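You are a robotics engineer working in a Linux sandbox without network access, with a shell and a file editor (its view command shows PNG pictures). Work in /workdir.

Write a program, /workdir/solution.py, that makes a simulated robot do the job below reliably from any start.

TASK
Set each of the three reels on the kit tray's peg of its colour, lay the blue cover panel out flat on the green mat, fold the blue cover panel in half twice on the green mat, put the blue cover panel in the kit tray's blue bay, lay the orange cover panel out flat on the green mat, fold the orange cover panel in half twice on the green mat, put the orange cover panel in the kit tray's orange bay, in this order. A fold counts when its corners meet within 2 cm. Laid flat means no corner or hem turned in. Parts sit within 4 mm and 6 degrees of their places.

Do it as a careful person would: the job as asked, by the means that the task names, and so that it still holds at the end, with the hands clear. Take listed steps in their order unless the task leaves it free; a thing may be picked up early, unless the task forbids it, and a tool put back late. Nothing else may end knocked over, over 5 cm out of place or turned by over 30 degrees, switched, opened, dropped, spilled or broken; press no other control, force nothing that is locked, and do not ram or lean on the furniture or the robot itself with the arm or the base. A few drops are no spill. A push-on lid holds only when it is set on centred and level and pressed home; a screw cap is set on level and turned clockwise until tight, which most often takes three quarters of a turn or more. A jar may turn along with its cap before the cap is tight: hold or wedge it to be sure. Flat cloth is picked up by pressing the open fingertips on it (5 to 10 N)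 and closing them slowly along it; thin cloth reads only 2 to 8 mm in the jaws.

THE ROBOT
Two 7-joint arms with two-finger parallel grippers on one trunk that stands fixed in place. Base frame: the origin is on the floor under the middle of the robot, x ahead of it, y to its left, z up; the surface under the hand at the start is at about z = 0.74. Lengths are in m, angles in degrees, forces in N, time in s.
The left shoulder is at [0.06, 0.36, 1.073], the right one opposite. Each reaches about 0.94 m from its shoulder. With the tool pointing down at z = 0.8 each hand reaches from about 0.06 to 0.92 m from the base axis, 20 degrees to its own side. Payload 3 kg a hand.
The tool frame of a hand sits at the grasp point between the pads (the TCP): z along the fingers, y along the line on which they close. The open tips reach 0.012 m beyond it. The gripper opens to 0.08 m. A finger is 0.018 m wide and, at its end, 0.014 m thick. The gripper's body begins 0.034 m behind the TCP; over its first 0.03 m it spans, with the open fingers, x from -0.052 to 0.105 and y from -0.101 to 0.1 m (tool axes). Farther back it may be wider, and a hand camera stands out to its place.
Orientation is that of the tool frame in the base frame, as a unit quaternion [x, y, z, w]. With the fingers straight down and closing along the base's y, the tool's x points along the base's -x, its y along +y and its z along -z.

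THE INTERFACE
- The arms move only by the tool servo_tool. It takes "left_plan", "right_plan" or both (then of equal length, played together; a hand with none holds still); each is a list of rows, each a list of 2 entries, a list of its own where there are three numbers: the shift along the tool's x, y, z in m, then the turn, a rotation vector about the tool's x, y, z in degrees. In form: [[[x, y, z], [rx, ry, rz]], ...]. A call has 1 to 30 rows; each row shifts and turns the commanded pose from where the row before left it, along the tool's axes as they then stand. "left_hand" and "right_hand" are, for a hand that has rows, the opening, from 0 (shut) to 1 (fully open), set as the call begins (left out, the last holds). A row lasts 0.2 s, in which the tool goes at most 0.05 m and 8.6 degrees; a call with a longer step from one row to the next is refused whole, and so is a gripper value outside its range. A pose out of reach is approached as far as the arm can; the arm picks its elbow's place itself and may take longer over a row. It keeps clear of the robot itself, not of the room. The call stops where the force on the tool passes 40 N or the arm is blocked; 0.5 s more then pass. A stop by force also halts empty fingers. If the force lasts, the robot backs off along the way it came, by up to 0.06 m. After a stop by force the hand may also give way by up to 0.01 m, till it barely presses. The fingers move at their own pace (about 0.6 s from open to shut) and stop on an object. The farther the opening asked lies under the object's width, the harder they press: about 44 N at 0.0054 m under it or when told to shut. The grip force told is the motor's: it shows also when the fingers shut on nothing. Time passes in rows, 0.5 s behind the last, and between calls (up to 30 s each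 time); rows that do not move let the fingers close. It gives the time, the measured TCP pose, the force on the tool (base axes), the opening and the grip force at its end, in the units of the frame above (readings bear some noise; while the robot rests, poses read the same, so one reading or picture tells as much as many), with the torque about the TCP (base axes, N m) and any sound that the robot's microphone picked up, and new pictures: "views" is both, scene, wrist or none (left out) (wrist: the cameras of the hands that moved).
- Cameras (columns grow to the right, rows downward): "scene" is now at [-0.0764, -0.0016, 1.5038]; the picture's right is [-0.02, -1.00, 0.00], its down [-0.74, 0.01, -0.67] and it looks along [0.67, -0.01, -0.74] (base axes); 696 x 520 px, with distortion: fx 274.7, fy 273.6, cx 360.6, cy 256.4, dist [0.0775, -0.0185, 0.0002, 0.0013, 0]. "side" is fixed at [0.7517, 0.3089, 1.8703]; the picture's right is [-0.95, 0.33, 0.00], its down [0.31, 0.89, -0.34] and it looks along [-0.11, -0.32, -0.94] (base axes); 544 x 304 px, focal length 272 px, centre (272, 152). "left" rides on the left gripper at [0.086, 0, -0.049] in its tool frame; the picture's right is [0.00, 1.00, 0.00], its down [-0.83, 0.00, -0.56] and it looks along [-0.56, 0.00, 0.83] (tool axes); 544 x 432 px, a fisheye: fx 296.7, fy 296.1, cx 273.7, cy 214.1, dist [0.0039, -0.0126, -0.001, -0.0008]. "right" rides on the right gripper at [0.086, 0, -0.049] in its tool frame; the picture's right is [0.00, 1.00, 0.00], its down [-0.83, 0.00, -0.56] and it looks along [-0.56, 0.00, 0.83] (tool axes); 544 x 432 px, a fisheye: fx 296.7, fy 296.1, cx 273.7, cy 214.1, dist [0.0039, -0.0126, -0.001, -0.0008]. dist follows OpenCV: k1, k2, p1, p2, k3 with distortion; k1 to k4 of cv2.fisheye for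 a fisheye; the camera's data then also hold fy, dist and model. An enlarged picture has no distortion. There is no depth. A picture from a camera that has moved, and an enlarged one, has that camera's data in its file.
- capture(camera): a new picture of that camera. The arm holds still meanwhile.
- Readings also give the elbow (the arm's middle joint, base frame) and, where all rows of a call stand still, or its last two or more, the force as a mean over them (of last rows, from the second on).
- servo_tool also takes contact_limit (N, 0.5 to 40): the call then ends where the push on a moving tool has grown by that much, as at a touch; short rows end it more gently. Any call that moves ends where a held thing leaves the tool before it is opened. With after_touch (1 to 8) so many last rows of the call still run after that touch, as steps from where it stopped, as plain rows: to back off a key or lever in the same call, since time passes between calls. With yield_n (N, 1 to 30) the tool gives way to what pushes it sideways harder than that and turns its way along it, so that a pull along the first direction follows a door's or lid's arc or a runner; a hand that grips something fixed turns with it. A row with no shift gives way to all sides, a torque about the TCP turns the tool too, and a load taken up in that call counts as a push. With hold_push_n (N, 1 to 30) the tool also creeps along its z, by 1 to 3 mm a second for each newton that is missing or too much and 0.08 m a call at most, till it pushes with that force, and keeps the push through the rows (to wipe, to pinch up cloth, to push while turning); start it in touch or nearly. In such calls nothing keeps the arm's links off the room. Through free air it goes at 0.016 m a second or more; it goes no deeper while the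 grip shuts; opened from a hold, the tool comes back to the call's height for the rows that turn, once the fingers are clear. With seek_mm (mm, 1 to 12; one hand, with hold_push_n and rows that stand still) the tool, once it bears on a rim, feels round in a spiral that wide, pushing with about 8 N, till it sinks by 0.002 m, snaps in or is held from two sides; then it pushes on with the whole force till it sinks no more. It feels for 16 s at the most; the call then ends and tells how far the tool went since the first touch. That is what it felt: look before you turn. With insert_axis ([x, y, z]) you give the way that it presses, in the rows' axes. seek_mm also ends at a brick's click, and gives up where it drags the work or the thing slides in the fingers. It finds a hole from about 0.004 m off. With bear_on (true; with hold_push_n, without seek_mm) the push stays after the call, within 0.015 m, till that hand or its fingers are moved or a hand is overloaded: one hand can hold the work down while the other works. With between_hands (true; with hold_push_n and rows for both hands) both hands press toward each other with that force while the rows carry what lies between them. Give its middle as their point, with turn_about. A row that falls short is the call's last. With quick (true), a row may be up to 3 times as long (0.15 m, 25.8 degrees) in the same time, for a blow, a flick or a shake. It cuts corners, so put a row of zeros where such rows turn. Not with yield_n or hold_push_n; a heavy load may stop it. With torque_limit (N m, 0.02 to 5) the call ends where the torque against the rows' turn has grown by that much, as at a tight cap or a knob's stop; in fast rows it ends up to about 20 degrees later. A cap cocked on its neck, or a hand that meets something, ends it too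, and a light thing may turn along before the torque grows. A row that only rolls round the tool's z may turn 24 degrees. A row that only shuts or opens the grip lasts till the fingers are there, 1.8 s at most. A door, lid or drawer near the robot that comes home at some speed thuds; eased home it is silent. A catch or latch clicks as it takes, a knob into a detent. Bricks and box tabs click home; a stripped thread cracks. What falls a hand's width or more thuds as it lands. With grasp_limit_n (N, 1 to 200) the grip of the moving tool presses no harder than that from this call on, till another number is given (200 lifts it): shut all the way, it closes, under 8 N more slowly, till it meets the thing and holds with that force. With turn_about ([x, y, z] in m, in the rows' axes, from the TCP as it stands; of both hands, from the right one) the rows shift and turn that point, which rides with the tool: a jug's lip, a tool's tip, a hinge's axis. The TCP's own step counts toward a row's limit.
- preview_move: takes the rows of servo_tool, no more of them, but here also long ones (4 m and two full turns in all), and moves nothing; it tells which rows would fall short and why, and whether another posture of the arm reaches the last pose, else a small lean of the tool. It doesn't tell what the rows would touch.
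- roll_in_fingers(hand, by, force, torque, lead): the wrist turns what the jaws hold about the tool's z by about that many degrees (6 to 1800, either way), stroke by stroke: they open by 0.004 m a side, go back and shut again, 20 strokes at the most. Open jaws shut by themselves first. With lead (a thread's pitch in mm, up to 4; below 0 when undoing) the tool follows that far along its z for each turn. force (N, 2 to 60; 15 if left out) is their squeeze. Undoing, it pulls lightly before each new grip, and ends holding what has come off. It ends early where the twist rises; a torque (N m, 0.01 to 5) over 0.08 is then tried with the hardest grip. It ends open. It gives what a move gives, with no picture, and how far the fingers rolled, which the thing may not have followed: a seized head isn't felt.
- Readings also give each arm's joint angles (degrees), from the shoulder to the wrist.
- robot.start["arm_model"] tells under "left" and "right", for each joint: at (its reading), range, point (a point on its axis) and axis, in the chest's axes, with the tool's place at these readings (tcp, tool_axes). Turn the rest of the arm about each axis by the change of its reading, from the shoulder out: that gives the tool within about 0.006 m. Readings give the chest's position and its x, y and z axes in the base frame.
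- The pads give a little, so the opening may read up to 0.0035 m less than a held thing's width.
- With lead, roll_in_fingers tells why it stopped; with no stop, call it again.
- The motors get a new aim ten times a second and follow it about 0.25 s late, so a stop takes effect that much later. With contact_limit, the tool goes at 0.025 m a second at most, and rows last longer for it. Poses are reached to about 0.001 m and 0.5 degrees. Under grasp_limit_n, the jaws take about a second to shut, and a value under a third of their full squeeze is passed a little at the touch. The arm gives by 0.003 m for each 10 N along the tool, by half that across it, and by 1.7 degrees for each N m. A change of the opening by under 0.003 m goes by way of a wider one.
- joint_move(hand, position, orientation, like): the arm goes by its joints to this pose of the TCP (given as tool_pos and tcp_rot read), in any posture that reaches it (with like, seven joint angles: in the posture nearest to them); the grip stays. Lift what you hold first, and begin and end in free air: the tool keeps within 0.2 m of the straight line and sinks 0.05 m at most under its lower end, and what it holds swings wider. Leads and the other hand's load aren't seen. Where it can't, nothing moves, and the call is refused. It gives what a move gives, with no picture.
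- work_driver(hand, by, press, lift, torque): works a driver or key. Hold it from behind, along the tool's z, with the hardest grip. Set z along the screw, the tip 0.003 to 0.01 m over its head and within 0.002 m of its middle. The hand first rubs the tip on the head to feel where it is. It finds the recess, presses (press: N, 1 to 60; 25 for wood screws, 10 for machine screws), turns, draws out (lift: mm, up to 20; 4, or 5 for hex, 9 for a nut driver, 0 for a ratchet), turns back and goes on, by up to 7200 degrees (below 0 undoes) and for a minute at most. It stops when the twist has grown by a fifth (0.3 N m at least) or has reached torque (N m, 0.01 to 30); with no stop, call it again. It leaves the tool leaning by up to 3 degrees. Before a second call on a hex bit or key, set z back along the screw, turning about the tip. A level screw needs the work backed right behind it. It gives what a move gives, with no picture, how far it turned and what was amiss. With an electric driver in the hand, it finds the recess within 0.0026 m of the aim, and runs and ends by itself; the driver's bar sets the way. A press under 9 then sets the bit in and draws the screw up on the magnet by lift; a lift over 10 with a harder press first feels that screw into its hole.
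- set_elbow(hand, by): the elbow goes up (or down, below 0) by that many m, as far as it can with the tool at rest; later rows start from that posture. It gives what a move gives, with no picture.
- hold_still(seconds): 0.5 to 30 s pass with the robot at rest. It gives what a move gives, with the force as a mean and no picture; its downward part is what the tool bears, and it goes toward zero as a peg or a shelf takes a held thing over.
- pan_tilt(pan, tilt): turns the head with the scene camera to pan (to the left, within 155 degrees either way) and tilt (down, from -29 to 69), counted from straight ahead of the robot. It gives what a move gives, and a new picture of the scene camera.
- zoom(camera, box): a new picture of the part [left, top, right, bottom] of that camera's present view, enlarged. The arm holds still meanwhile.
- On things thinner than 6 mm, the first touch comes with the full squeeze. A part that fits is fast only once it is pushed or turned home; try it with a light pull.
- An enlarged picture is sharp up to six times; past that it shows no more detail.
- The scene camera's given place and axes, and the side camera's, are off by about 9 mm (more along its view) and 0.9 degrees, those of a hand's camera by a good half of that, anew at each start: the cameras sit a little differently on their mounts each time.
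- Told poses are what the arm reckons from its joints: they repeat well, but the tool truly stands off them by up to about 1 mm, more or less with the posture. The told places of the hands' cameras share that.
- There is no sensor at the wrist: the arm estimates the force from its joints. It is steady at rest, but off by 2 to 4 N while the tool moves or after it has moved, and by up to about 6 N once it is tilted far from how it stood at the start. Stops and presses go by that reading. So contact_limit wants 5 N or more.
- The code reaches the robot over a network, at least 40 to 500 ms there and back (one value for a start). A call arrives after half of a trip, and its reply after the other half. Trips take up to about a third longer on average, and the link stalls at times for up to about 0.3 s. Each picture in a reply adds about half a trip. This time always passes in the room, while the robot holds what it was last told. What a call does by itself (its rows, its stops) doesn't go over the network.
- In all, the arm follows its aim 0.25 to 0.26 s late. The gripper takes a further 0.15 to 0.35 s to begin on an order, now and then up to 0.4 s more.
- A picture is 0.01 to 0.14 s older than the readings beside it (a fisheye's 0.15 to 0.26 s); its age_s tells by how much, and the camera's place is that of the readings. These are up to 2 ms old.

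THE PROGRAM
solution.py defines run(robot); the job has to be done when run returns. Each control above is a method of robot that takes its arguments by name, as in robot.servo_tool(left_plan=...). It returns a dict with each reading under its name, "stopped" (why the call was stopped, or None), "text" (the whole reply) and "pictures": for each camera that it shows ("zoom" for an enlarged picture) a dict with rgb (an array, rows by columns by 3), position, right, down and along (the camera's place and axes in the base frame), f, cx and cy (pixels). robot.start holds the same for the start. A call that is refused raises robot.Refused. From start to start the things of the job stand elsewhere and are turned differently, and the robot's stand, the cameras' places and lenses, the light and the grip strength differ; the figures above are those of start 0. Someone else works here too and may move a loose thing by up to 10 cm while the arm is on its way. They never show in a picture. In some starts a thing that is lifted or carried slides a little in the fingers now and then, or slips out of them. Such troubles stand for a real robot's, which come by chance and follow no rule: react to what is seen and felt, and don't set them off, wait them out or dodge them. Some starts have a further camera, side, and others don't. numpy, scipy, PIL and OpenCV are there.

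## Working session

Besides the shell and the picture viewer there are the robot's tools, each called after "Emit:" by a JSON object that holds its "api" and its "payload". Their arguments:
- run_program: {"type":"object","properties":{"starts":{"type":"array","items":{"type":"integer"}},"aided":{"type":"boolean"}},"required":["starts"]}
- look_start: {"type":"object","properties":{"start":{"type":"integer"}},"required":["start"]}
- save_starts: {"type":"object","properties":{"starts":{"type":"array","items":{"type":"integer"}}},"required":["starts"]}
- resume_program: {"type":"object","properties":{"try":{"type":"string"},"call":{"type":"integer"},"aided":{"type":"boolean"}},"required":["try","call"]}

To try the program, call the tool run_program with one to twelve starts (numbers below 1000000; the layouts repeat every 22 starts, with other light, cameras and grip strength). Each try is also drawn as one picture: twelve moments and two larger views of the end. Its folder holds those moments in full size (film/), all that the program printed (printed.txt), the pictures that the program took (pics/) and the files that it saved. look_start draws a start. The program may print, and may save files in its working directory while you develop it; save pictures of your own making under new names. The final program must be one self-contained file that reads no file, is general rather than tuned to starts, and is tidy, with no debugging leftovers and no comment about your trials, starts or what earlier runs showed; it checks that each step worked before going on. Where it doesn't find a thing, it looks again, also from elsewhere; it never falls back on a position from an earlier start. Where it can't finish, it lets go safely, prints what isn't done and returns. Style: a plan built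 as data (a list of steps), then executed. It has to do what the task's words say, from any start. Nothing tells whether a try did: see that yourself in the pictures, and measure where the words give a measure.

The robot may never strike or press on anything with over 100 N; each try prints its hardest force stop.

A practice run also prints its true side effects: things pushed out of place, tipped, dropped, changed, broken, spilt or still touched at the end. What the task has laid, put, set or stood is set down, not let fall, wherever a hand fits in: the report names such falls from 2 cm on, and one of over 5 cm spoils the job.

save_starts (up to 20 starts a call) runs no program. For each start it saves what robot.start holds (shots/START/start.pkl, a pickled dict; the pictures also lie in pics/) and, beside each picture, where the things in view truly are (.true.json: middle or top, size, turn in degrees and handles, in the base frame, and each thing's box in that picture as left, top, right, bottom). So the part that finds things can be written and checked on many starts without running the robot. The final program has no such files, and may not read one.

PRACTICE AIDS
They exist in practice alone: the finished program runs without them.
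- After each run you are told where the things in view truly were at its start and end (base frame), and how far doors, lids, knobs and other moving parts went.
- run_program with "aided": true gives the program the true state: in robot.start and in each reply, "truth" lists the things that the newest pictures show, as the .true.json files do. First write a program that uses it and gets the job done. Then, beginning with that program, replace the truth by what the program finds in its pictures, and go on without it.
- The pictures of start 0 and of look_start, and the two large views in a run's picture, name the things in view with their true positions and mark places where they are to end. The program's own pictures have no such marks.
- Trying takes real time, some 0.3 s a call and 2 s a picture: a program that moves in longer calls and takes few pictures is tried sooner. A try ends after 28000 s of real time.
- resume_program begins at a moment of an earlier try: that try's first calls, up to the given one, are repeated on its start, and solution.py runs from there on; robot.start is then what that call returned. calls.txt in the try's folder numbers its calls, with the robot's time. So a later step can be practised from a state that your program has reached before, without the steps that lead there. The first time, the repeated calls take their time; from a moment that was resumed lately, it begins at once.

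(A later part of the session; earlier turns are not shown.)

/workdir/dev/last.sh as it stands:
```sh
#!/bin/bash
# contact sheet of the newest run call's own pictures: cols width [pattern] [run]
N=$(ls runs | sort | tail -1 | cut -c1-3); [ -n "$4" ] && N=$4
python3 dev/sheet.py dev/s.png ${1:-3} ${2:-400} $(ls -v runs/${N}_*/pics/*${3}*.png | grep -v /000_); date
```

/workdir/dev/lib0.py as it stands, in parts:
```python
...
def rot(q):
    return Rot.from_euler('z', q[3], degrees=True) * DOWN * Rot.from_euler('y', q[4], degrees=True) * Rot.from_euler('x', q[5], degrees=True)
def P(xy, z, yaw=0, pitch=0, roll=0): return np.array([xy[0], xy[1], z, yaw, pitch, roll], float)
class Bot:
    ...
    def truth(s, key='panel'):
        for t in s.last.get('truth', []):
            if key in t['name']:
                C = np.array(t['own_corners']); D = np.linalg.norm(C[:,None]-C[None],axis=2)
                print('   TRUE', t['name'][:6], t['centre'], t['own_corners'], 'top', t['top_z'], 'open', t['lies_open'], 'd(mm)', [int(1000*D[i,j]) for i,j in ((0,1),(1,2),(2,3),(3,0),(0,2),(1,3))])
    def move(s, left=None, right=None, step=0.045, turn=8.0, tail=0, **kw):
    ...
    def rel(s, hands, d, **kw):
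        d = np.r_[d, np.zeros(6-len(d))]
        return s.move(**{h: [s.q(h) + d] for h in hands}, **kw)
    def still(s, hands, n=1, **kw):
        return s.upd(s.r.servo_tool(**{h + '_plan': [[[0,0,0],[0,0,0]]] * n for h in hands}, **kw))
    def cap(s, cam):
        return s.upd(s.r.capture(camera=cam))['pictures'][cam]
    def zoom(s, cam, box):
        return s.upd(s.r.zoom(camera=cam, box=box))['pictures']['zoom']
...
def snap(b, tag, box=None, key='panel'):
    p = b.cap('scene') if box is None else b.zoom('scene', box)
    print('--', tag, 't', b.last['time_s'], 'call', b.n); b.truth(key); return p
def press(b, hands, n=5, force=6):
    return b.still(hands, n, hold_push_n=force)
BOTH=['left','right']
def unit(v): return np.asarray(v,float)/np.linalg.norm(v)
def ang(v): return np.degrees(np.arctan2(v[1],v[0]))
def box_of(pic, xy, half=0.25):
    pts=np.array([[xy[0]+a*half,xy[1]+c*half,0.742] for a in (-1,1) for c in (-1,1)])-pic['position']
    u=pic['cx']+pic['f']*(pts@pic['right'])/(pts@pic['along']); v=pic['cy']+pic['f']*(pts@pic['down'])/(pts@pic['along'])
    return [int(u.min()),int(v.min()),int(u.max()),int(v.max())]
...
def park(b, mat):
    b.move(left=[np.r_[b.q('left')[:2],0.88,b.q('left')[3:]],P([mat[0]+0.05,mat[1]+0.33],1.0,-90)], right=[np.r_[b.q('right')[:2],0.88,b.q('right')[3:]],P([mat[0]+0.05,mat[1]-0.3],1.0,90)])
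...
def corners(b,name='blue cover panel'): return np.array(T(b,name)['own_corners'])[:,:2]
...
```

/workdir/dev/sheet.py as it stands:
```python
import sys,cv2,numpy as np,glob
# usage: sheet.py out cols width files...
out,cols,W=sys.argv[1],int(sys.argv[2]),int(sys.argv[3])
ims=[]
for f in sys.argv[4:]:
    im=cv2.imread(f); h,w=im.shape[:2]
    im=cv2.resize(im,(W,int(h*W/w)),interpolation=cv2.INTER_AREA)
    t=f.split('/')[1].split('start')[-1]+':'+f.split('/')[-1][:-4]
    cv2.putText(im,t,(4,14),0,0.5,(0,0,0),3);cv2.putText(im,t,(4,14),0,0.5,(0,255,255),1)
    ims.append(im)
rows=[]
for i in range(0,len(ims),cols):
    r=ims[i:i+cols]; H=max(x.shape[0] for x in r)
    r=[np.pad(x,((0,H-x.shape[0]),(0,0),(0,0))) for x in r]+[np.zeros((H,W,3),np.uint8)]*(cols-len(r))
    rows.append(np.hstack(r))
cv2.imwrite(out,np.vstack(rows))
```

```bash
cd /workdir; cat >> dev/lib0.py <<'EOF'
def scoop2(b,G,depth=0.025,gap=0.008,force=6,stage=0.008,pics=(),thick=0.002,z=0.756):
    """G: hand -> (edge point, inward normal, yaw, pitch)"""
    H=list(G); w=depth+gap
    def q(h,x,zz):
        edge,n,yaw,pitch=G[h]; sgn=np.sign(rot(P([0,0],0,yaw)).as_matrix()[:2,1]@n)
        return P(edge+n*depth-n*x/2,zz,yaw,pitch,-sgn*np.degrees(np.arctan2(thick,x+0.010)))
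    hw=lambda x:{h+'_hand':x/0.08 for h in H}
    zz={h:z+0.00012*abs(G[h][3]) for h in H}
    b.move(**{h:[q(h,w,zz[h]+0.05),q(h,w,zz[h]+0.015)] for h in H},**hw(w))
    b.move(**{h:[q(h,w,zz[h]+0.001)] for h in H},step=0.008)
    press(b,H,4,force); log=[]; t0=b.last['time_s']
    for i,x in enumerate(np.linspace(w,0,int(round(w/stage))+1)[1:]):
        r=b.move(**{h:[q(h,max(x,0.0),b.q(h)[2])] for h in H},**hw(x),hold_push_n=force,tail=1)
        log.append('/'.join(f"{r[h+'_gripper_width']*1000:.0f}:{r[h+'_ft_force'][2]:.0f}:{b.q(h)[2]*1000-750:.1f}" for h in H)+('!' if r['stopped'] else ''))
        if r['stopped'] and x>0: press(b,H,3,force)
        if i in pics:
            for h in H: b.cap(h)
    b.still(H,2,**hw(0))
    print('SCOOP',' '.join(log),'| w',[b.last[h+'_gripper_width'] for h in H],f"dt {b.last['time_s']-t0:.0f} call {b.n}",flush=True)
EOF
cat > dev/e5.py <<'EOF'
def run(robot):
    b = Bot(robot); mat=np.array([0.49,-0.085]); b.still(BOTH,1); BOX=box_of(b.cap('scene'),mat,0.2); b.truth('blue cover')
    C=corners(b); A=(C[0]+C[1])/2; B=(C[2]+C[3])/2; u=unit(B-A); n=np.array([-u[1],u[0]]); a=ang(u)
    A0=A+u*min((C[0]-A)@u,(C[1]-A)@u); D=0.027
    R=A0+0.018*n; L=A0+0.152*n; PL,PR=-14,-6
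    b.move(left=[P(L+[0,0.04],0.87,a-90,PL)],right=[P(R-[0,0.04],0.87,a+90,PR)])
    scoop2(b,dict(left=(L,u,a-90,PL),right=(R,u,a+90,PR)),depth=D,pics=(1,))
    b.cap('left'); b.cap('right')
    S=np.linalg.norm(B-A)
    way=[(D+0.004,0.775),(0.06,0.83),(S/2,0.86),(S-0.07,0.82),(S-D+0.005,0.775),(S-D+0.005,0.766)]
    mv=lambda way: b.move(left=[P(L+u*x,z,a-90,PL) for x,z in way],right=[P(R+u*x,z,a+90,PR) for x,z in way],step=0.02)
    mv(way[:3]); b.cap('left'); b.cap('right'); b.truth('blue cover')
    mv(way[3:]); b.cap('left'); b.cap('right'); b.truth('blue cover')
    b.still(BOTH,1,left_hand=0.5,right_hand=0.5)
    b.rel(BOTH,[u[0]*0.02,u[1]*0.02,0.02],step=0.015)
    b.rel(BOTH,[0,0,0.04]); b.cap('right')
    park(b,mat)
    snap(b,'fold2',BOX,'blue cover')
EOF
cat dev/lib0.py dev/e5.py > solution.py
```

```text
(no output)
```

Emit:
{"api": "resume_program", "payload": {"try": "runs/014_start18", "call": 35, "aided": true}}

```text
start 18: the program ran to its end; ended at 97 s after 27 calls; force stops 1, the hardest at 40 N; side effects: none; picture: runs/018_start18/film.png
truly, at the start (base frame, m): kit tray middle [0.573, -0.461, 0.775], turned 93.0 degrees; orange thread reel middle [0.721, -0.237, 0.765], turned -95.0 degrees; blue thread reel middle [0.789, -0.08, 0.765], turned 156.0 degrees; elastic reel middle [0.707, -0.064, 0.757], turned -94.0 degrees; blue cover panel middle [0.401, 0.231, 0.738], its own corners [[0.272, 0.398, 0.693], [0.281, 0.058, 0.713], [0.547, 0.068, 0.742], [0.524, 0.409, 0.741]], 98% lying open; green mat top [0.49, -0.085, 0.742], turned -90.0 degrees; kit tray's blue bay top [0.688, -0.454, 0.744], turned 93.0 degrees; orange cover panel middle [0.664, 0.266, 0.741], its own corners [[0.789, 0.074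, 0.74], [0.827, 0.413, 0.74], [0.548, 0.452, 0.741], [0.51, 0.113, 0.743]], 100% lying open; kit tray's orange bay top [0.458, -0.467, 0.744], turned 93.0 degrees
truly, at the end (base frame, m): kit tray middle [0.573, -0.461, 0.775], turned 93.0 degrees; orange thread reel middle [0.721, -0.237, 0.765], turned -95.0 degrees; blue thread reel middle [0.789, -0.08, 0.765], turned 156.0 degrees; elastic reel middle [0.707, -0.064, 0.757], turned -94.0 degrees; blue cover panel middle [0.495, -0.085, 0.744], its own corners [[0.36, -0.169, 0.742], [0.358, -0.163, 0.743], [0.632, -0.166, 0.743], [0.627, -0.164, 0.742]], 51% lying open; green mat top [0.49, -0.085, 0.742], turned -90.0 degrees; kit tray's blue bay top [0.688, -0.454, 0.744], turned 93.0 degrees; orange cover panel middle [0.753, 0.326, 0.74], its own corners [[0.876, 0.133, 0.74], [0.917, 0.472, 0.74], [0.637, 0.513, 0.741], [0.599, 0.174, 0.741]], 100% lying open; kit tray's orange bay top [0.458, -0.467, 0.744], turned 93.0 degrees
   TRUE blue c [0.496, -0.085, 0.743] [[0.346, -0.168, 0.742], [0.355, -0.165, 0.743], [0.637, -0.165, 0.743], [0.628, -0.165, 0.742]] top 0.757 open 0.52 d(mm) [9, 282, 9, 282, 291, 273]
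SCOOP 26:5:7.3/27:7:6.5 18:6:7.7/17:7:6.9 8:5:7.5/9:1:7.0 0:28:8.9/0:1:8.7 | w [0.0, 0.0] dt 6 call 13
   TRUE blue c [0.495, -0.085, 0.744] [[0.36, -0.169, 0.742], [0.358, -0.163, 0.743], [0.632, -0.166, 0.743], [0.627, -0.164, 0.742]] top 0.756 open 0.51 d(mm) [6, 274, 5, 267, 272, 269]
   TRUE blue c [0.495, -0.085, 0.744] [[0.36, -0.169, 0.742], [0.358, -0.163, 0.743], [0.632, -0.166, 0.743], [0.627, -0.164, 0.742]] top 0.756 open 0.51 d(mm) [6, 274, 5, 267, 272, 269]
-- fold2 t 96.5 call 27
   TRUE blue c [0.495, -0.085, 0.744] [[0.36, -0.169, 0.742], [0.358, -0.163, 0.743], [0.632, -0.166, 0.743], [0.627, -0.164, 0.742]] top 0.757 open 0.51 d(mm) [6, 274, 5, 267, 272, 269]
```

```bash
cd /workdir; ls runs/018_start18/pics | head -30; dev/last.sh 2 544 '0[45]?_[lr]'
```

```text
047_zoom.json
047_zoom.png
049_scene.json
049_scene.png
057_left.json
057_left.png
058_right.json
058_right.png
063_left.json
063_left.png
064_right.json
064_right.png
066_left.json
066_left.png
067_right.json
067_right.png
070_left.json
070_left.png
071_right.json
071_right.png
075_right.json
075_right.png
078_zoom.json
078_zoom.png
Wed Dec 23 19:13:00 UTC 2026
```

View /workdir/dev/s.png

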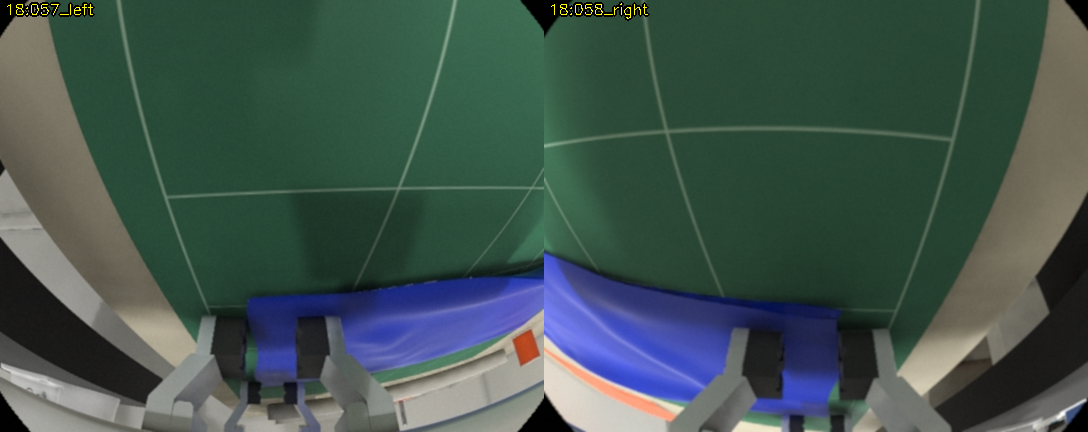

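```bash
cd /workdir; cat >> dev/lib0.py <<'EOF'
def scoop3(b,G,prog,force=6,pics=(),z=0.7555):
    """G: hand -> (edge point, inward normal, yaw, pitch); prog: [(outer pad pos, inner pad pos, roll)] mm from the edge"""
    H=list(G)
    def q(h,s,zz):
        edge,n,yaw,pitch=G[h]; sgn=np.sign(rot(P([0,0],0,yaw)).as_matrix()[:2,1]@n)
        return P(edge+n*(s[0]+s[1])/2000,zz,yaw,pitch,-sgn*s[2])
    hw=lambda s:{h+'_hand':max(0,s[1]-s[0])/80 for h in H}
    zz={h:z+0.00012*abs(G[h][3]) for h in H}; s=prog[0]
    b.move(**{h:[q(h,s,zz[h]+0.05),q(h,s,zz[h]+0.015)] for h in H},**hw(s))
    b.move(**{h:[q(h,s,zz[h]+0.001)] for h in H},step=0.008)
    press(b,H,4,force); log=[]; t0=b.last['time_s']
    for i,s in enumerate(prog[1:]):
        r=b.move(**{h:[q(h,s,b.q(h)[2])] for h in H},**hw(s),hold_push_n=force,tail=1)
        log.append('/'.join(f"{r[h+'_gripper_width']*1000:.0f}:{r[h+'_ft_force'][2]:.0f}:{b.q(h)[2]*1000-750:.1f}" for h in H)+('!' if r['stopped'] else ''))
        if r['stopped'] and s[1]>s[0]: press(b,H,3,force)
        if i in pics:
            for h in H: b.zoom(h,[170,260,374,422])
    b.still(H,2,**hw(s))
    print('SCOOP',' '.join(log),'| w',[b.last[h+'_gripper_width'] for h in H],f"dt {b.last['time_s']-t0:.0f} call {b.n}",flush=True)
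EOF
cat > dev/e5.py <<'EOF'
def run(robot):
    b = Bot(robot); mat=np.array([0.49,-0.085]); b.still(BOTH,1); BOX=box_of(b.cap('scene'),mat,0.2); b.truth('blue cover'); H=['right']
    C=corners(b); A=(C[0]+C[1])/2; B=(C[2]+C[3])/2; u=unit(B-A); n=np.array([-u[1],u[0]]); a=ang(u)
    A0=A+u*min((C[0]-A)@u,(C[1]-A)@u); B0=B+u*max((C[2]-B)@u,(C[3]-B)@u)
    R=A0+0.018*n
    b.move(right=[P(R-[0,0.04],0.87,a+90,0)])
    scoop3(b,dict(right=(R,u,a+90,0)),[(-6,50,1.7),(2,50,1.7),(10,50,1.7),(18,50,1.7),(26,50,1.7),(34,50,1.5),(42,50,1),(48,48,0)],pics=(1,2,3,4,6))
    b.rel(H,[0,0,0.02],step=0.015); b.zoom('right',[170,260,374,422]); b.truth('blue cover')
    b.rel(H,[-0.03,0,-0.018],step=0.015); b.still(H,1,right_hand=0.5); b.rel(H,[0,0,0.04])
    R=B0+0.018*n
    scoop3(b,dict(right=(R,-u,a+90,0)),[(-6,38,2),(2,38,2),(9,38,2),(16,38,2),(23,38,2),(30,38,1),(36,36,0)],pics=(1,2,3,4,5))
    b.rel(H,[0,0,0.02],step=0.015); b.zoom('right',[170,260,374,422]); b.truth('blue cover')
EOF
cat dev/lib0.py dev/e5.py > solution.py
```

```text
(no output)
```

Emit:
{"api": "resume_program", "payload": {"try": "runs/014_start18", "call": 35, "aided": true}}

```text
start 18: the program ran to its end; ended at 109 s after 41 calls; force stops 1, the hardest at 40 N; side effects: none; picture: runs/019_start18/film.png
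truly, at the start (base frame, m): kit tray middle [0.573, -0.461, 0.775], turned 93.0 degrees; orange thread reel middle [0.721, -0.237, 0.765], turned -95.0 degrees; blue thread reel middle [0.789, -0.08, 0.765], turned 156.0 degrees; elastic reel middle [0.707, -0.064, 0.757], turned -94.0 degrees; blue cover panel middle [0.401, 0.231, 0.738], its own corners [[0.272, 0.398, 0.693], [0.281, 0.058, 0.713], [0.547, 0.068, 0.742], [0.524, 0.409, 0.741]], 98% lying open; green mat top [0.49, -0.085, 0.742], turned -90.0 degrees; kit tray's blue bay top [0.688, -0.454, 0.744], turned 93.0 degrees; orange cover panel middle [0.664, 0.266, 0.741], its own corners [[0.789, 0.074, 0.74], [0.827, 0.413, 0.74], [0.548, 0.452, 0.741], [0.51, 0.113, 0.743]], 100% lying open; kit tray's orange bay top [0.458, -0.467, 0.744], turned 93.0 degrees
truly, at the end (base frame, m): kit tray middle [0.573, -0.461, 0.775], turned 93.0 degrees; orange thread reel middle [0.721, -0.237, 0.765], turned -95.0 degrees; blue thread reel middle [0.789, -0.08, 0.765], turned 156.0 degrees; elastic reel middle [0.707, -0.064, 0.757], turned -94.0 degrees; blue cover panel middle [0.478, -0.093, 0.744], its own corners [[0.343, -0.166, 0.752], [0.338, -0.158, 0.746], [0.601, -0.194, 0.742], [0.612, -0.172, 0.742]], 53% lying open; green mat top [0.49, -0.085, 0.742], turned -90.0 degrees; kit tray's blue bay top [0.688, -0.454, 0.744], turned 93.0 degrees; orange cover panel middle [0.753, 0.326, 0.74], its own corners [[0.876, 0.133, 0.74], [0.917, 0.472, 0.74], [0.637, 0.513, 0.741], [0.599, 0.174, 0.741]], 100% lying open; kit tray's orange bay top [0.458, -0.467, 0.744], turned 93.0 degrees
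   TRUE blue c [0.496, -0.085, 0.743] [[0.346, -0.168, 0.742], [0.355, -0.165, 0.743], [0.637, -0.165, 0.743], [0.628, -0.165, 0.742]] top 0.757 open 0.52 d(mm) [9, 282, 9, 282, 291, 273]
STOP stopped in row 2 (right hand): the force on the tool passed its limit at 40 N (the readings are from after the stop); the commanded pose is now the measured one
SCOOP 48:0:5.5 40:5:5.5 32:0:5.7 24:2:5.4 14:3:5.6 8:3:6.2 2:2:5.7! | w [0.0022] dt 11 call 19
   TRUE blue c [0.495, -0.088, 0.747] [[0.392, -0.165, 0.772], [0.392, -0.16, 0.772], [0.623, -0.179, 0.742], [0.627, -0.165, 0.742]] top 0.785 open 0.48 d(mm) [5, 233, 14, 236, 233, 236]
SCOOP 36:6:5.4 29:4:5.2 22:4:5.3 15:4:5.5 9:6:5.9 0:7:5.8 | w [0.0] dt 10 call 39
   TRUE blue c [0.478, -0.093, 0.744] [[0.343, -0.166, 0.752], [0.338, -0.158, 0.746], [0.601, -0.194, 0.742], [0.612, -0.172, 0.742]] top 0.758 open 0.53 d(mm) [11, 265, 24, 269, 259, 274]
```

```bash
cd /workdir; python3 dev/sheet.py dev/s.png 6 250 $(ls -v runs/019_*/pics/*zoom.png | tail -12)
```

```text
(no output)
```

View /workdir/dev/s.png

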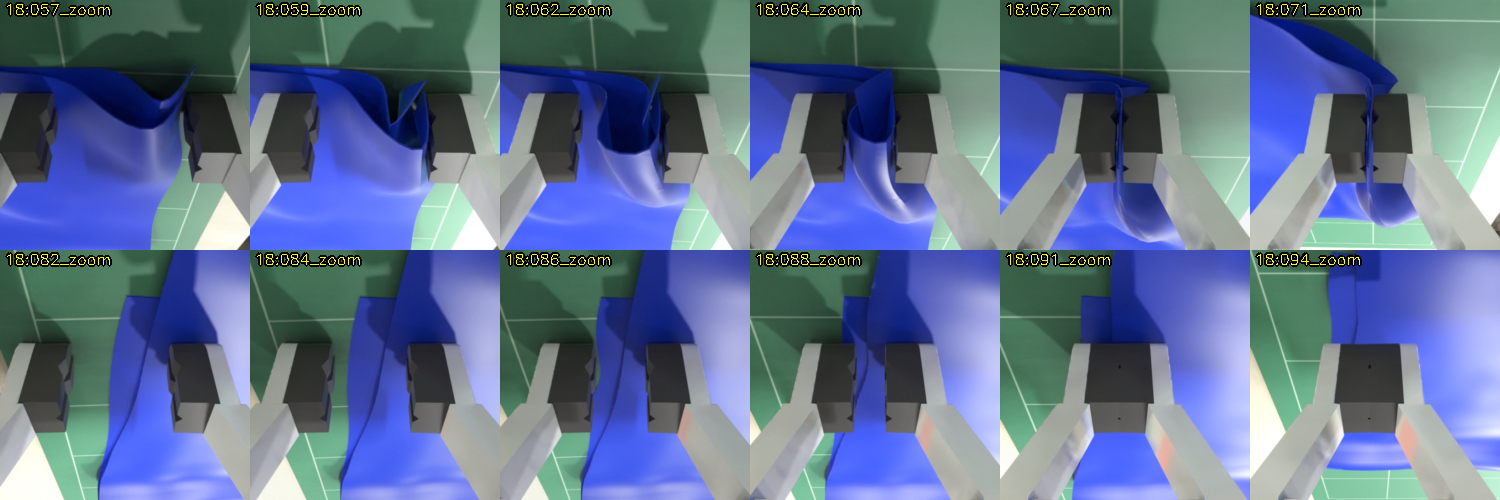

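```bash
cd /workdir; ls runs/019_start18/film; python3 - <<'EOF'
import cv2,glob
f=sorted(glob.glob('runs/019_start18/film/*'))
for x in f[-3:]: print(x,cv2.imread(x).shape)
EOF
```

```text
00_70s.png
01_71s.png
02_71s.png
03_78s.png
04_84s.png
05_90s.png
06_90s.png
07_96s.png
08_102s.png
09_107s.png
10_107s.png
11_109s.png
runs/019_start18/film/09_107s.png (400, 640, 3)
runs/019_start18/film/10_107s.png (400, 640, 3)
runs/019_start18/film/11_109s.png (400, 640, 3)
```

View /workdir/runs/019_start18/film.png

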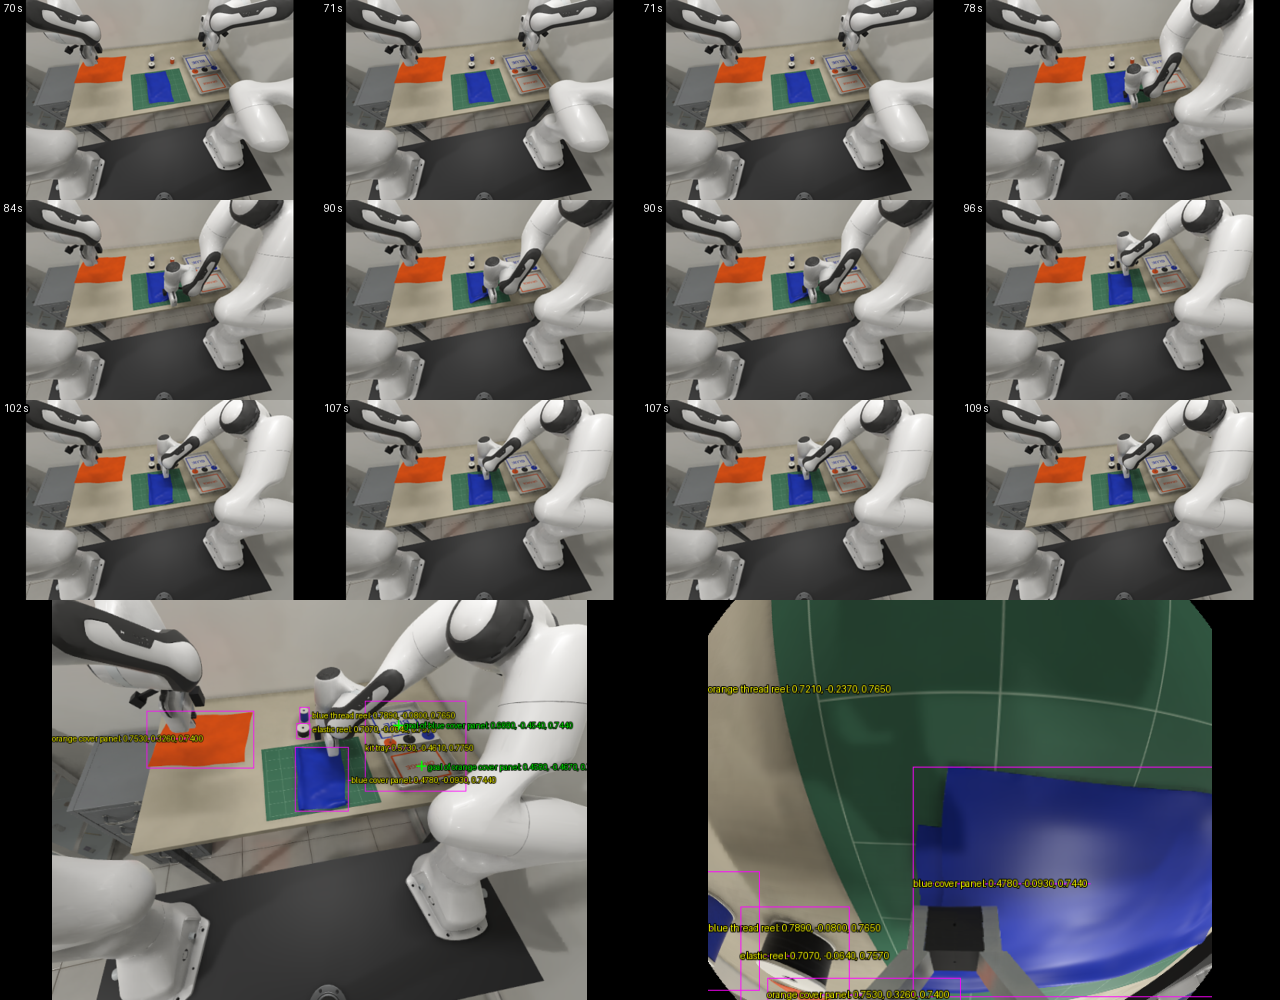

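```bash
cd /workdir; cat > dev/e5.py <<'EOF'
ZB=[130,210,414,432]
def run(robot):
    b = Bot(robot); mat=np.array([0.49,-0.085]); b.still(BOTH,1); BOX=box_of(b.cap('scene'),mat,0.2); b.truth('blue cover')
    C=corners(b); A=(C[0]+C[1])/2; B=(C[2]+C[3])/2; u=unit(B-A); n=np.array([-u[1],u[0]]); a=ang(u)
    D=0.046
    R=A+0.016*n; L=A+0.150*n; PL,PR=-12,-6
    b.move(left=[P(L+[0,0.04],0.87,a-90,PL)],right=[P(R-[0,0.04],0.87,a+90,PR)])
    scoop3(b,dict(left=(L,u,a-90,PL),right=(R,u,a+90,PR)),[(-10,46,1.7),(-1,46,1.7),(8,46,1.7),(17,46,1.7),(26,46,1.7),(35,46,1.2),(45,45,0)])
    S=np.linalg.norm(B-A)
    way=[(D+0.006,0.775),(0.085,0.81),(S/2,0.83),(S-0.085,0.80),(S-D-0.003,0.768)]
    mv=lambda way,**k: b.move(left=[P(L+u*x,z,a-90,PL) for x,z in way],right=[P(R+u*x,z,a+90,PR) for x,z in way],step=0.02,**k)
    mv(way[:3]); b.zoom('left',ZB); b.zoom('right',ZB); b.truth('blue cover')
    mv(way[3:]); b.zoom('left',ZB); b.zoom('right',ZB); b.truth('blue cover')
    mv([(S-D+0.012,0.768)],left_hand=0.4,right_hand=0.4); b.zoom('left',ZB); b.zoom('right',ZB); b.truth('blue cover')
    mv([(S-D+0.04,0.767)],left_hand=0.7,right_hand=0.7); b.zoom('left',ZB); b.zoom('right',ZB); b.truth('blue cover')
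    mv([(S+0.05,0.767)]); b.zoom('left',ZB); b.zoom('right',ZB); b.truth('blue cover')
    b.rel(BOTH,[0,0,0.04])
    park(b,mat)
    snap(b,'fold2',BOX,'blue cover')
EOF
cat dev/lib0.py dev/e5.py > solution.py
```

```text
(no output)
```

Emit:
{"api": "resume_program", "payload": {"try": "runs/014_start18", "call": 35, "aided": true}}

```text
start 18: the program ran to its end; ended at 103 s after 32 calls; force stops 0; side effects: none; picture: runs/020_start18/film.png
truly, at the start (base frame, m): kit tray middle [0.573, -0.461, 0.775], turned 93.0 degrees; orange thread reel middle [0.721, -0.237, 0.765], turned -95.0 degrees; blue thread reel middle [0.789, -0.08, 0.765], turned 156.0 degrees; elastic reel middle [0.707, -0.064, 0.757], turned -94.0 degrees; blue cover panel middle [0.401, 0.231, 0.738], its own corners [[0.272, 0.398, 0.693], [0.281, 0.058, 0.713], [0.547, 0.068, 0.742], [0.524, 0.409, 0.741]], 98% lying open; green mat top [0.49, -0.085, 0.742], turned -90.0 degrees; kit tray's blue bay top [0.688, -0.454, 0.744], turned 93.0 degrees; orange cover panel middle [0.664, 0.266, 0.741], its own corners [[0.789, 0.074, 0.74], [0.827, 0.413, 0.74], [0.548, 0.452, 0.741], [0.51, 0.113, 0.743]], 100% lying open; kit tray's orange bay top [0.458, -0.467, 0.744], turned 93.0 degrees
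truly, at the end (base frame, m): kit tray middle [0.573, -0.461, 0.775], turned 93.0 degrees; orange thread reel middle [0.721, -0.237, 0.765], turned -95.0 degrees; blue thread reel middle [0.789, -0.08, 0.765], turned 156.0 degrees; elastic reel middle [0.707, -0.064, 0.757], turned -94.0 degrees; blue cover panel middle [0.57, -0.084, 0.746], its own corners [[0.63, -0.164, 0.758], [0.634, -0.162, 0.756], [0.636, -0.161, 0.742], [0.627, -0.163, 0.742]], 26% lying open; green mat top [0.49, -0.085, 0.742], turned -90.0 degrees; kit tray's blue bay top [0.688, -0.454, 0.744], turned 93.0 degrees; orange cover panel middle [0.753, 0.326, 0.74], its own corners [[0.876, 0.133, 0.74], [0.917, 0.472, 0.74], [0.637, 0.513, 0.741], [0.599, 0.174, 0.741]], 100% lying open; kit tray's orange bay top [0.458, -0.467, 0.744], turned 93.0 degrees
   TRUE blue c [0.496, -0.085, 0.743] [[0.346, -0.168, 0.742], [0.355, -0.165, 0.743], [0.637, -0.165, 0.743], [0.628, -0.165, 0.742]] top 0.757 open 0.52 d(mm) [9, 282, 9, 282, 291, 273]
STOP stopped in row 2 (right hand): the held thing left the tool; the commanded pose is now the measured one
SCOOP 47:6:7.0/47:9:6.1 38:5:6.7/41:1:6.2 29:2:6.7/28:5:6.1 23:3:6.9/19:4:6.1 14:2:6.9/11:1:6.9! 2:2:7.4/2:5:6.6 | w [0.0022, 0.0019] dt 11 call 14
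   TRUE blue c [0.521, -0.084, 0.763] [[0.445, -0.114, 0.75], [0.492, -0.161, 0.824], [0.627, -0.17, 0.742], [0.627, -0.163, 0.742]] top 0.838 open 0.34 d(mm) [99, 158, 7, 188, 190, 157]
   TRUE blue c [0.558, -0.083, 0.75] [[0.53, -0.148, 0.753], [0.583, -0.161, 0.761], [0.635, -0.161, 0.742], [0.627, -0.163, 0.742]] top 0.775 open 0.26 d(mm) [55, 55, 8, 98, 106, 47]
   TRUE blue c [0.566, -0.083, 0.748] [[0.548, -0.148, 0.746], [0.596, -0.156, 0.763], [0.636, -0.161, 0.742], [0.627, -0.163, 0.742]] top 0.777 open 0.25 d(mm) [51, 45, 9, 80, 89, 38]
   TRUE blue c [0.567, -0.083, 0.747] [[0.551, -0.14, 0.748], [0.627, -0.162, 0.757], [0.636, -0.161, 0.742], [0.627, -0.163, 0.742]] top 0.772 open 0.26 d(mm) [79, 17, 9, 79, 87, 15]
   TRUE blue c [0.57, -0.084, 0.746] [[0.631, -0.164, 0.758], [0.639, -0.162, 0.753], [0.636, -0.161, 0.742], [0.627, -0.163, 0.742]] top 0.765 open 0.26 d(mm) [9, 11, 9, 16, 17, 16]
-- fold2 t 102.4 call 32
   TRUE blue c [0.57, -0.084, 0.746] [[0.63, -0.164, 0.758], [0.634, -0.162, 0.756], [0.636, -0.161, 0.742], [0.627, -0.163, 0.742]] top 0.765 open 0.26 d(mm) [4, 14, 9, 16, 17, 15]
```

```bash
cd /workdir; python3 dev/sheet.py dev/s.png 4 330 $(ls -v runs/020_*/pics/*zoom.png | tail -11)
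```

```text
(no output)
```

View /workdir/dev/s.png

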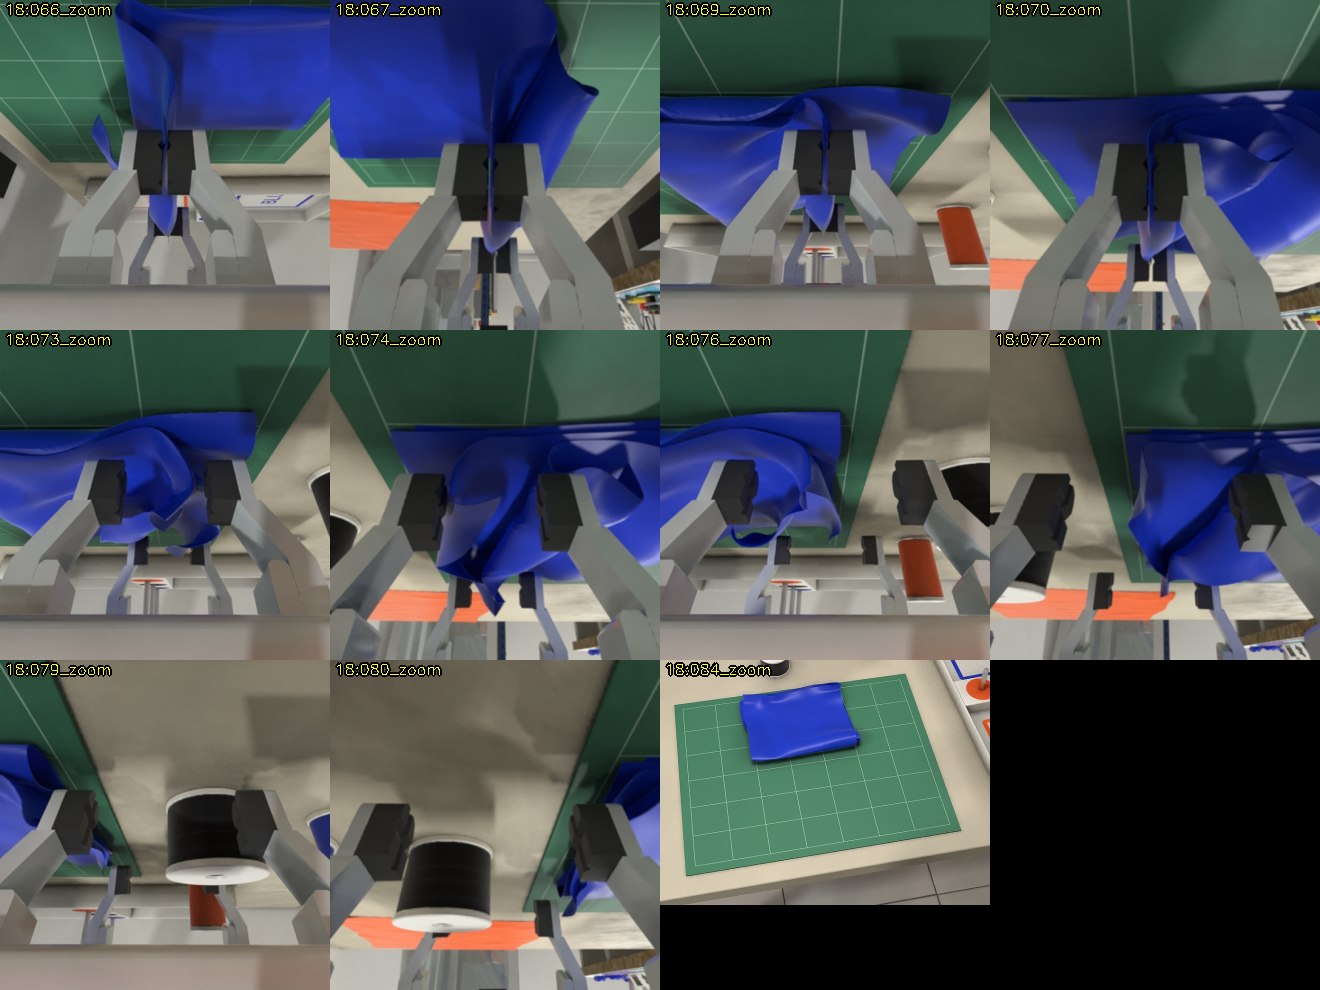

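```bash
cd /workdir; python3 - <<'EOF'
import cv2,numpy as np
a=cv2.imread('runs/020_start18/pics/084_zoom.png')[20:240,120:450]; a=cv2.resize(a,None,fx=2.2,fy=2.2,interpolation=cv2.INTER_CUBIC)
b=cv2.imread('runs/020_start18/pics/080_zoom.png'); b=cv2.resize(b,(a.shape[0]*b.shape[1]//b.shape[0],a.shape[0]))
cv2.imwrite('dev/s.png',np.hstack([a,b]))
EOF
```

```text
(no output)
```

View /workdir/dev/s.png

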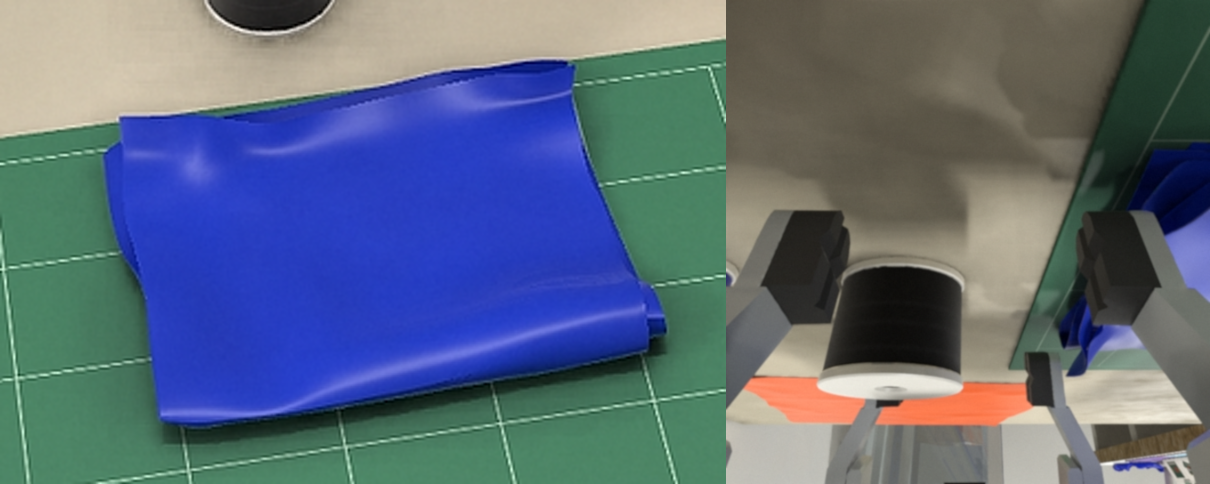

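```bash
cd /workdir; cat >> dev/lib0.py <<'EOF'
ZB=[130,210,414,432]
def roof(b,h,tip,n,yaw,d=0.027,force=5,stages=(70,60,50,40,30,20,10,0),pics=(),z=0.7545):
    H=[h]; p=tip+n*d
    b.move(**{h:[P(p,z+0.05,yaw),P(p,z+0.015,yaw)],h+'_hand':1.0})
    b.move(**{h:[P(p,z+0.001,yaw)]},step=0.008)
    press(b,H,4,force); log=[]; t0=b.last['time_s']
    for i,x in enumerate(stages):
        r=b.still(H,1,hold_push_n=force,**{h+'_hand':x/80})
        log.append(f"{r[h+'_gripper_width']*1000:.0f}:{r[h+'_ft_force'][2]:.0f}:{b.q(h)[2]*1000-750:.1f}"+('!' if r['stopped'] else ''))
        if r['stopped'] and x>0: press(b,H,3,force)
        if i in pics: b.zoom(h,ZB)
    b.still(H,2,**{h+'_hand':0.0})
    print('ROOF',' '.join(log),'| w',b.last[h+'_gripper_width'],f"dt {b.last['time_s']-t0:.0f} call {b.n}",flush=True)
EOF
cat > dev/e5.py <<'EOF'
def run(robot):
    b = Bot(robot); mat=np.array([0.49,-0.085]); b.still(BOTH,1); BOX=box_of(b.cap('scene'),mat,0.2); b.truth('blue cover'); H=['right']
    C=corners(b); A=(C[0]+C[1])/2; B=(C[2]+C[3])/2; u=unit(B-A); n=np.array([-u[1],u[0]]); a=ang(u)
    tip=A+u*min((C[:2]-A)@u)+n*min((C[:2]-A)@n); g=unit(u+n)
    b.move(right=[P(tip-[0,0.04],0.87,a+45,0)])
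    roof(b,'right',tip,g,a+45,pics=(0,1,3,5)); b.truth('blue cover')
    b.rel(H,[0,0,0.01]); b.zoom('right',ZB); b.truth('blue cover')
    b.rel(H,[0,0,0,45,-10]); b.zoom('right',ZB); b.truth('blue cover'); R=b.q('right')[:2]
    L=A+0.150*n; PL,PR=-12,-10; D=0.046
    b.move(left=[P(L+[0,0.04],0.87,a-90,PL)])
    scoop3(b,dict(left=(L,u,a-90,PL)),[(-6,46,1.7),(2,46,1.7),(10,46,1.7),(18,46,1.7),(27,46,1.7),(36,46,1.2),(45,45,0)])
    S=np.linalg.norm(B-A); DR=(R-A)@u; R=R-u*DR; print('DR',DR,'call',b.n)
    way=[(0.006,0.775),(0.04,0.81),(S/2-D,0.83),(S-2*D-0.04,0.80),(S-2*D-0.003,0.768)]
    k=(S-2*DR)/(S-2*D)
    mv=lambda way,**kw: b.move(left=[P(L+u*(D+x),z,a-90,PL) for x,z in way],right=[P(R+u*(DR+x*k),0.757+(z-0.757)*k,a+90,PR) for x,z in way],step=0.02,**kw)
    mv(way[:3]); b.zoom('right',ZB); b.truth('blue cover')
    mv(way[3:]); b.zoom('right',ZB); b.truth('blue cover')
    b.rel(BOTH,[0.015,0,0],left_hand=0.4,right_hand=0.4); b.zoom('right',ZB); b.truth('blue cover')
    b.rel(BOTH,[0.06,0,0],step=0.02); b.zoom('right',ZB); b.truth('blue cover')
    b.rel(BOTH,[0,0,0.04])
    park(b,mat)
    snap(b,'fold2',BOX,'blue cover')
EOF
cat dev/lib0.py dev/e5.py > solution.py
```

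```text
(no output)
```

Emit:
{"api": "resume_program", "payload": {"try": "runs/014_start18", "call": 35, "aided": true}}

```text
start 18: the program ran to its end; ended at 98 s after 28 calls; force stops 6, the hardest at 40 N; side effects: sk blue is still touched; picture: runs/021_start18/film.png
truly, at the start (base frame, m): kit tray middle [0.573, -0.461, 0.775], turned 93.0 degrees; orange thread reel middle [0.721, -0.237, 0.765], turned -95.0 degrees; blue thread reel middle [0.789, -0.08, 0.765], turned 156.0 degrees; elastic reel middle [0.707, -0.064, 0.757], turned -94.0 degrees; blue cover panel middle [0.401, 0.231, 0.738], its own corners [[0.272, 0.398, 0.693], [0.281, 0.058, 0.713], [0.547, 0.068, 0.742], [0.524, 0.409, 0.741]], 98% lying open; green mat top [0.49, -0.085, 0.742], turned -90.0 degrees; kit tray's blue bay top [0.688, -0.454, 0.744], turned 93.0 degrees; orange cover panel middle [0.664, 0.266, 0.741], its own corners [[0.789, 0.074, 0.74], [0.827, 0.413, 0.74], [0.548, 0.452, 0.741], [0.51, 0.113, 0.743]], 100% lying open; kit tray's orange bay top [0.458, -0.467, 0.744], turned 93.0 degrees
truly, at the end (base frame, m): kit tray middle [0.573, -0.461, 0.775], turned 93.0 degrees; orange thread reel middle [0.721, -0.237, 0.765], turned -95.0 degrees; blue thread reel middle [0.789, -0.08, 0.765], turned 156.0 degrees; elastic reel middle [0.707, -0.064, 0.757], turned -94.0 degrees; blue cover panel middle [0.481, -0.086, 0.749], its own corners [[0.363, -0.166, 0.756], [0.364, -0.152, 0.758], [0.604, -0.182, 0.743], [0.596, -0.178, 0.742]], 47% lying open; green mat top [0.49, -0.085, 0.742], turned -90.0 degrees; kit tray's blue bay top [0.688, -0.454, 0.744], turned 93.0 degrees; orange cover panel middle [0.753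, 0.326, 0.74], its own corners [[0.876, 0.133, 0.74], [0.917, 0.472, 0.74], [0.637, 0.513, 0.741], [0.599, 0.174, 0.741]], 100% lying open; kit tray's orange bay top [0.458, -0.467, 0.744], turned 93.0 degrees
   TRUE blue c [0.496, -0.085, 0.743] [[0.346, -0.168, 0.742], [0.355, -0.165, 0.743], [0.637, -0.165, 0.743], [0.628, -0.165, 0.742]] top 0.757 open 0.52 d(mm) [9, 282, 9, 282, 291, 273]
ROOF 70:-2:4.7! 60:5:4.5 50:8:4.5 40:1:4.3! 30:-1:5.3! 20:8:4.2 10:8:4.2 2:0:4.4! | w 0.0024 dt 14 call 22
   TRUE blue c [0.493, -0.085, 0.745] [[0.352, -0.161, 0.749], [0.361, -0.153, 0.748], [0.626, -0.172, 0.743], [0.62, -0.168, 0.742]] top 0.766 open 0.49 d(mm) [12, 265, 7, 268, 274, 259]
   TRUE blue c [0.493, -0.085, 0.747] [[0.352, -0.161, 0.759], [0.361, -0.153, 0.758], [0.626, -0.172, 0.743], [0.62, -0.168, 0.742]] top 0.773 open 0.49 d(mm) [12, 266, 7, 268, 274, 259]
   TRUE blue c [0.481, -0.086, 0.749] [[0.363, -0.166, 0.756], [0.364, -0.152, 0.758], [0.604, -0.182, 0.743], [0.596, -0.178, 0.742]] top 0.778 open 0.46 d(mm) [14, 242, 9, 233, 241, 234]
SHORT left [ 3.6500e-01 -6.0000e-03  8.2200e-01 -8.9711e+01 -1.2104e+01 -1.1650e+00] [ 3.7000e-01 -1.6000e-02  7.7200e-01 -8.9695e+01 -1.2000e+01 -1.7000e+00] ['left hand out of reach, approached as far as the arm can: row 2 (row 2: the arm would meet the other arm; short by 0.019 m and 0.0 degrees)', "left joints allow a turn about the tool's z of: [10.0, -10.0]", 'stops so far: 10, the hardest at 40 N']
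```

```bash
cd /workdir; python3 dev/sheet.py dev/s.png 4 330 $(ls -v runs/021_*/pics/*zoom.png | tail -11)
```

```text
(no output)
```

View /workdir/dev/s.png

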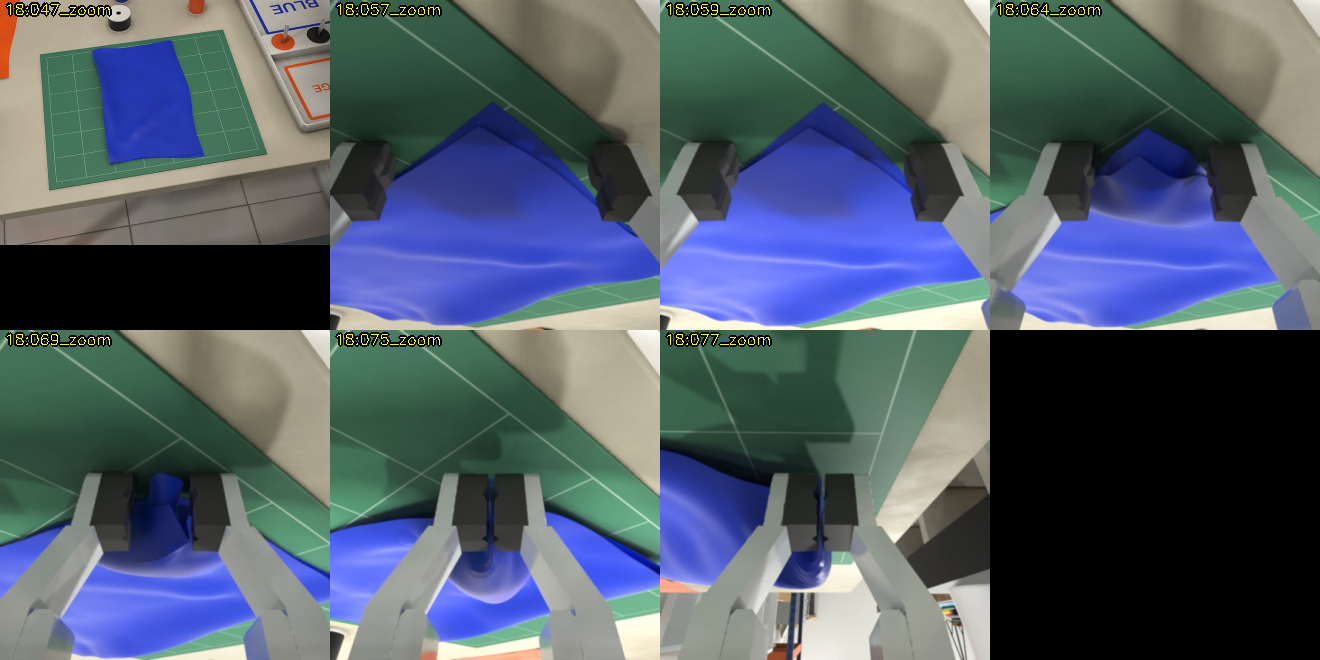

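```bash
cd /workdir; cat > dev/e5.py <<'EOF'
def run(robot):
    b = Bot(robot); mat=np.array([0.49,-0.085]); b.still(BOTH,1); BOX=box_of(b.cap('scene'),mat,0.2); b.truth('blue cover'); H=['right']
    C=corners(b); A=(C[0]+C[1])/2; B=(C[2]+C[3])/2; u=unit(B-A); n=np.array([-u[1],u[0]]); a=ang(u)
    R=A+0.016*n; PR=-6
    b.move(right=[P(R-[0,0.04],0.87,a+90,PR)])
    pr=[(-10,46,1.7),(-1,46,1.7),(8,46,1.7),(17,46,1.7),(26,46,1.7),(35,46,1.2),(45,45,0)]
    scoop3(b,dict(right=(R,u,a+90,PR)),pr,pics=(0,1,2,3,4,5)); b.truth('blue cover')
    b.still(H,1,right_hand=0.2); b.rel(H,[0,0,0.05])
    R=B+0.016*n
    scoop3(b,dict(right=(R,-u,a+90,PR)),pr,pics=(0,1,2,3,4,5)); b.truth('blue cover')
    b.rel(H,[0,0,0.02],step=0.015); b.cap('right'); b.truth('blue cover')
EOF
cat dev/lib0.py dev/e5.py > solution.py
```

```text
(no output)
```

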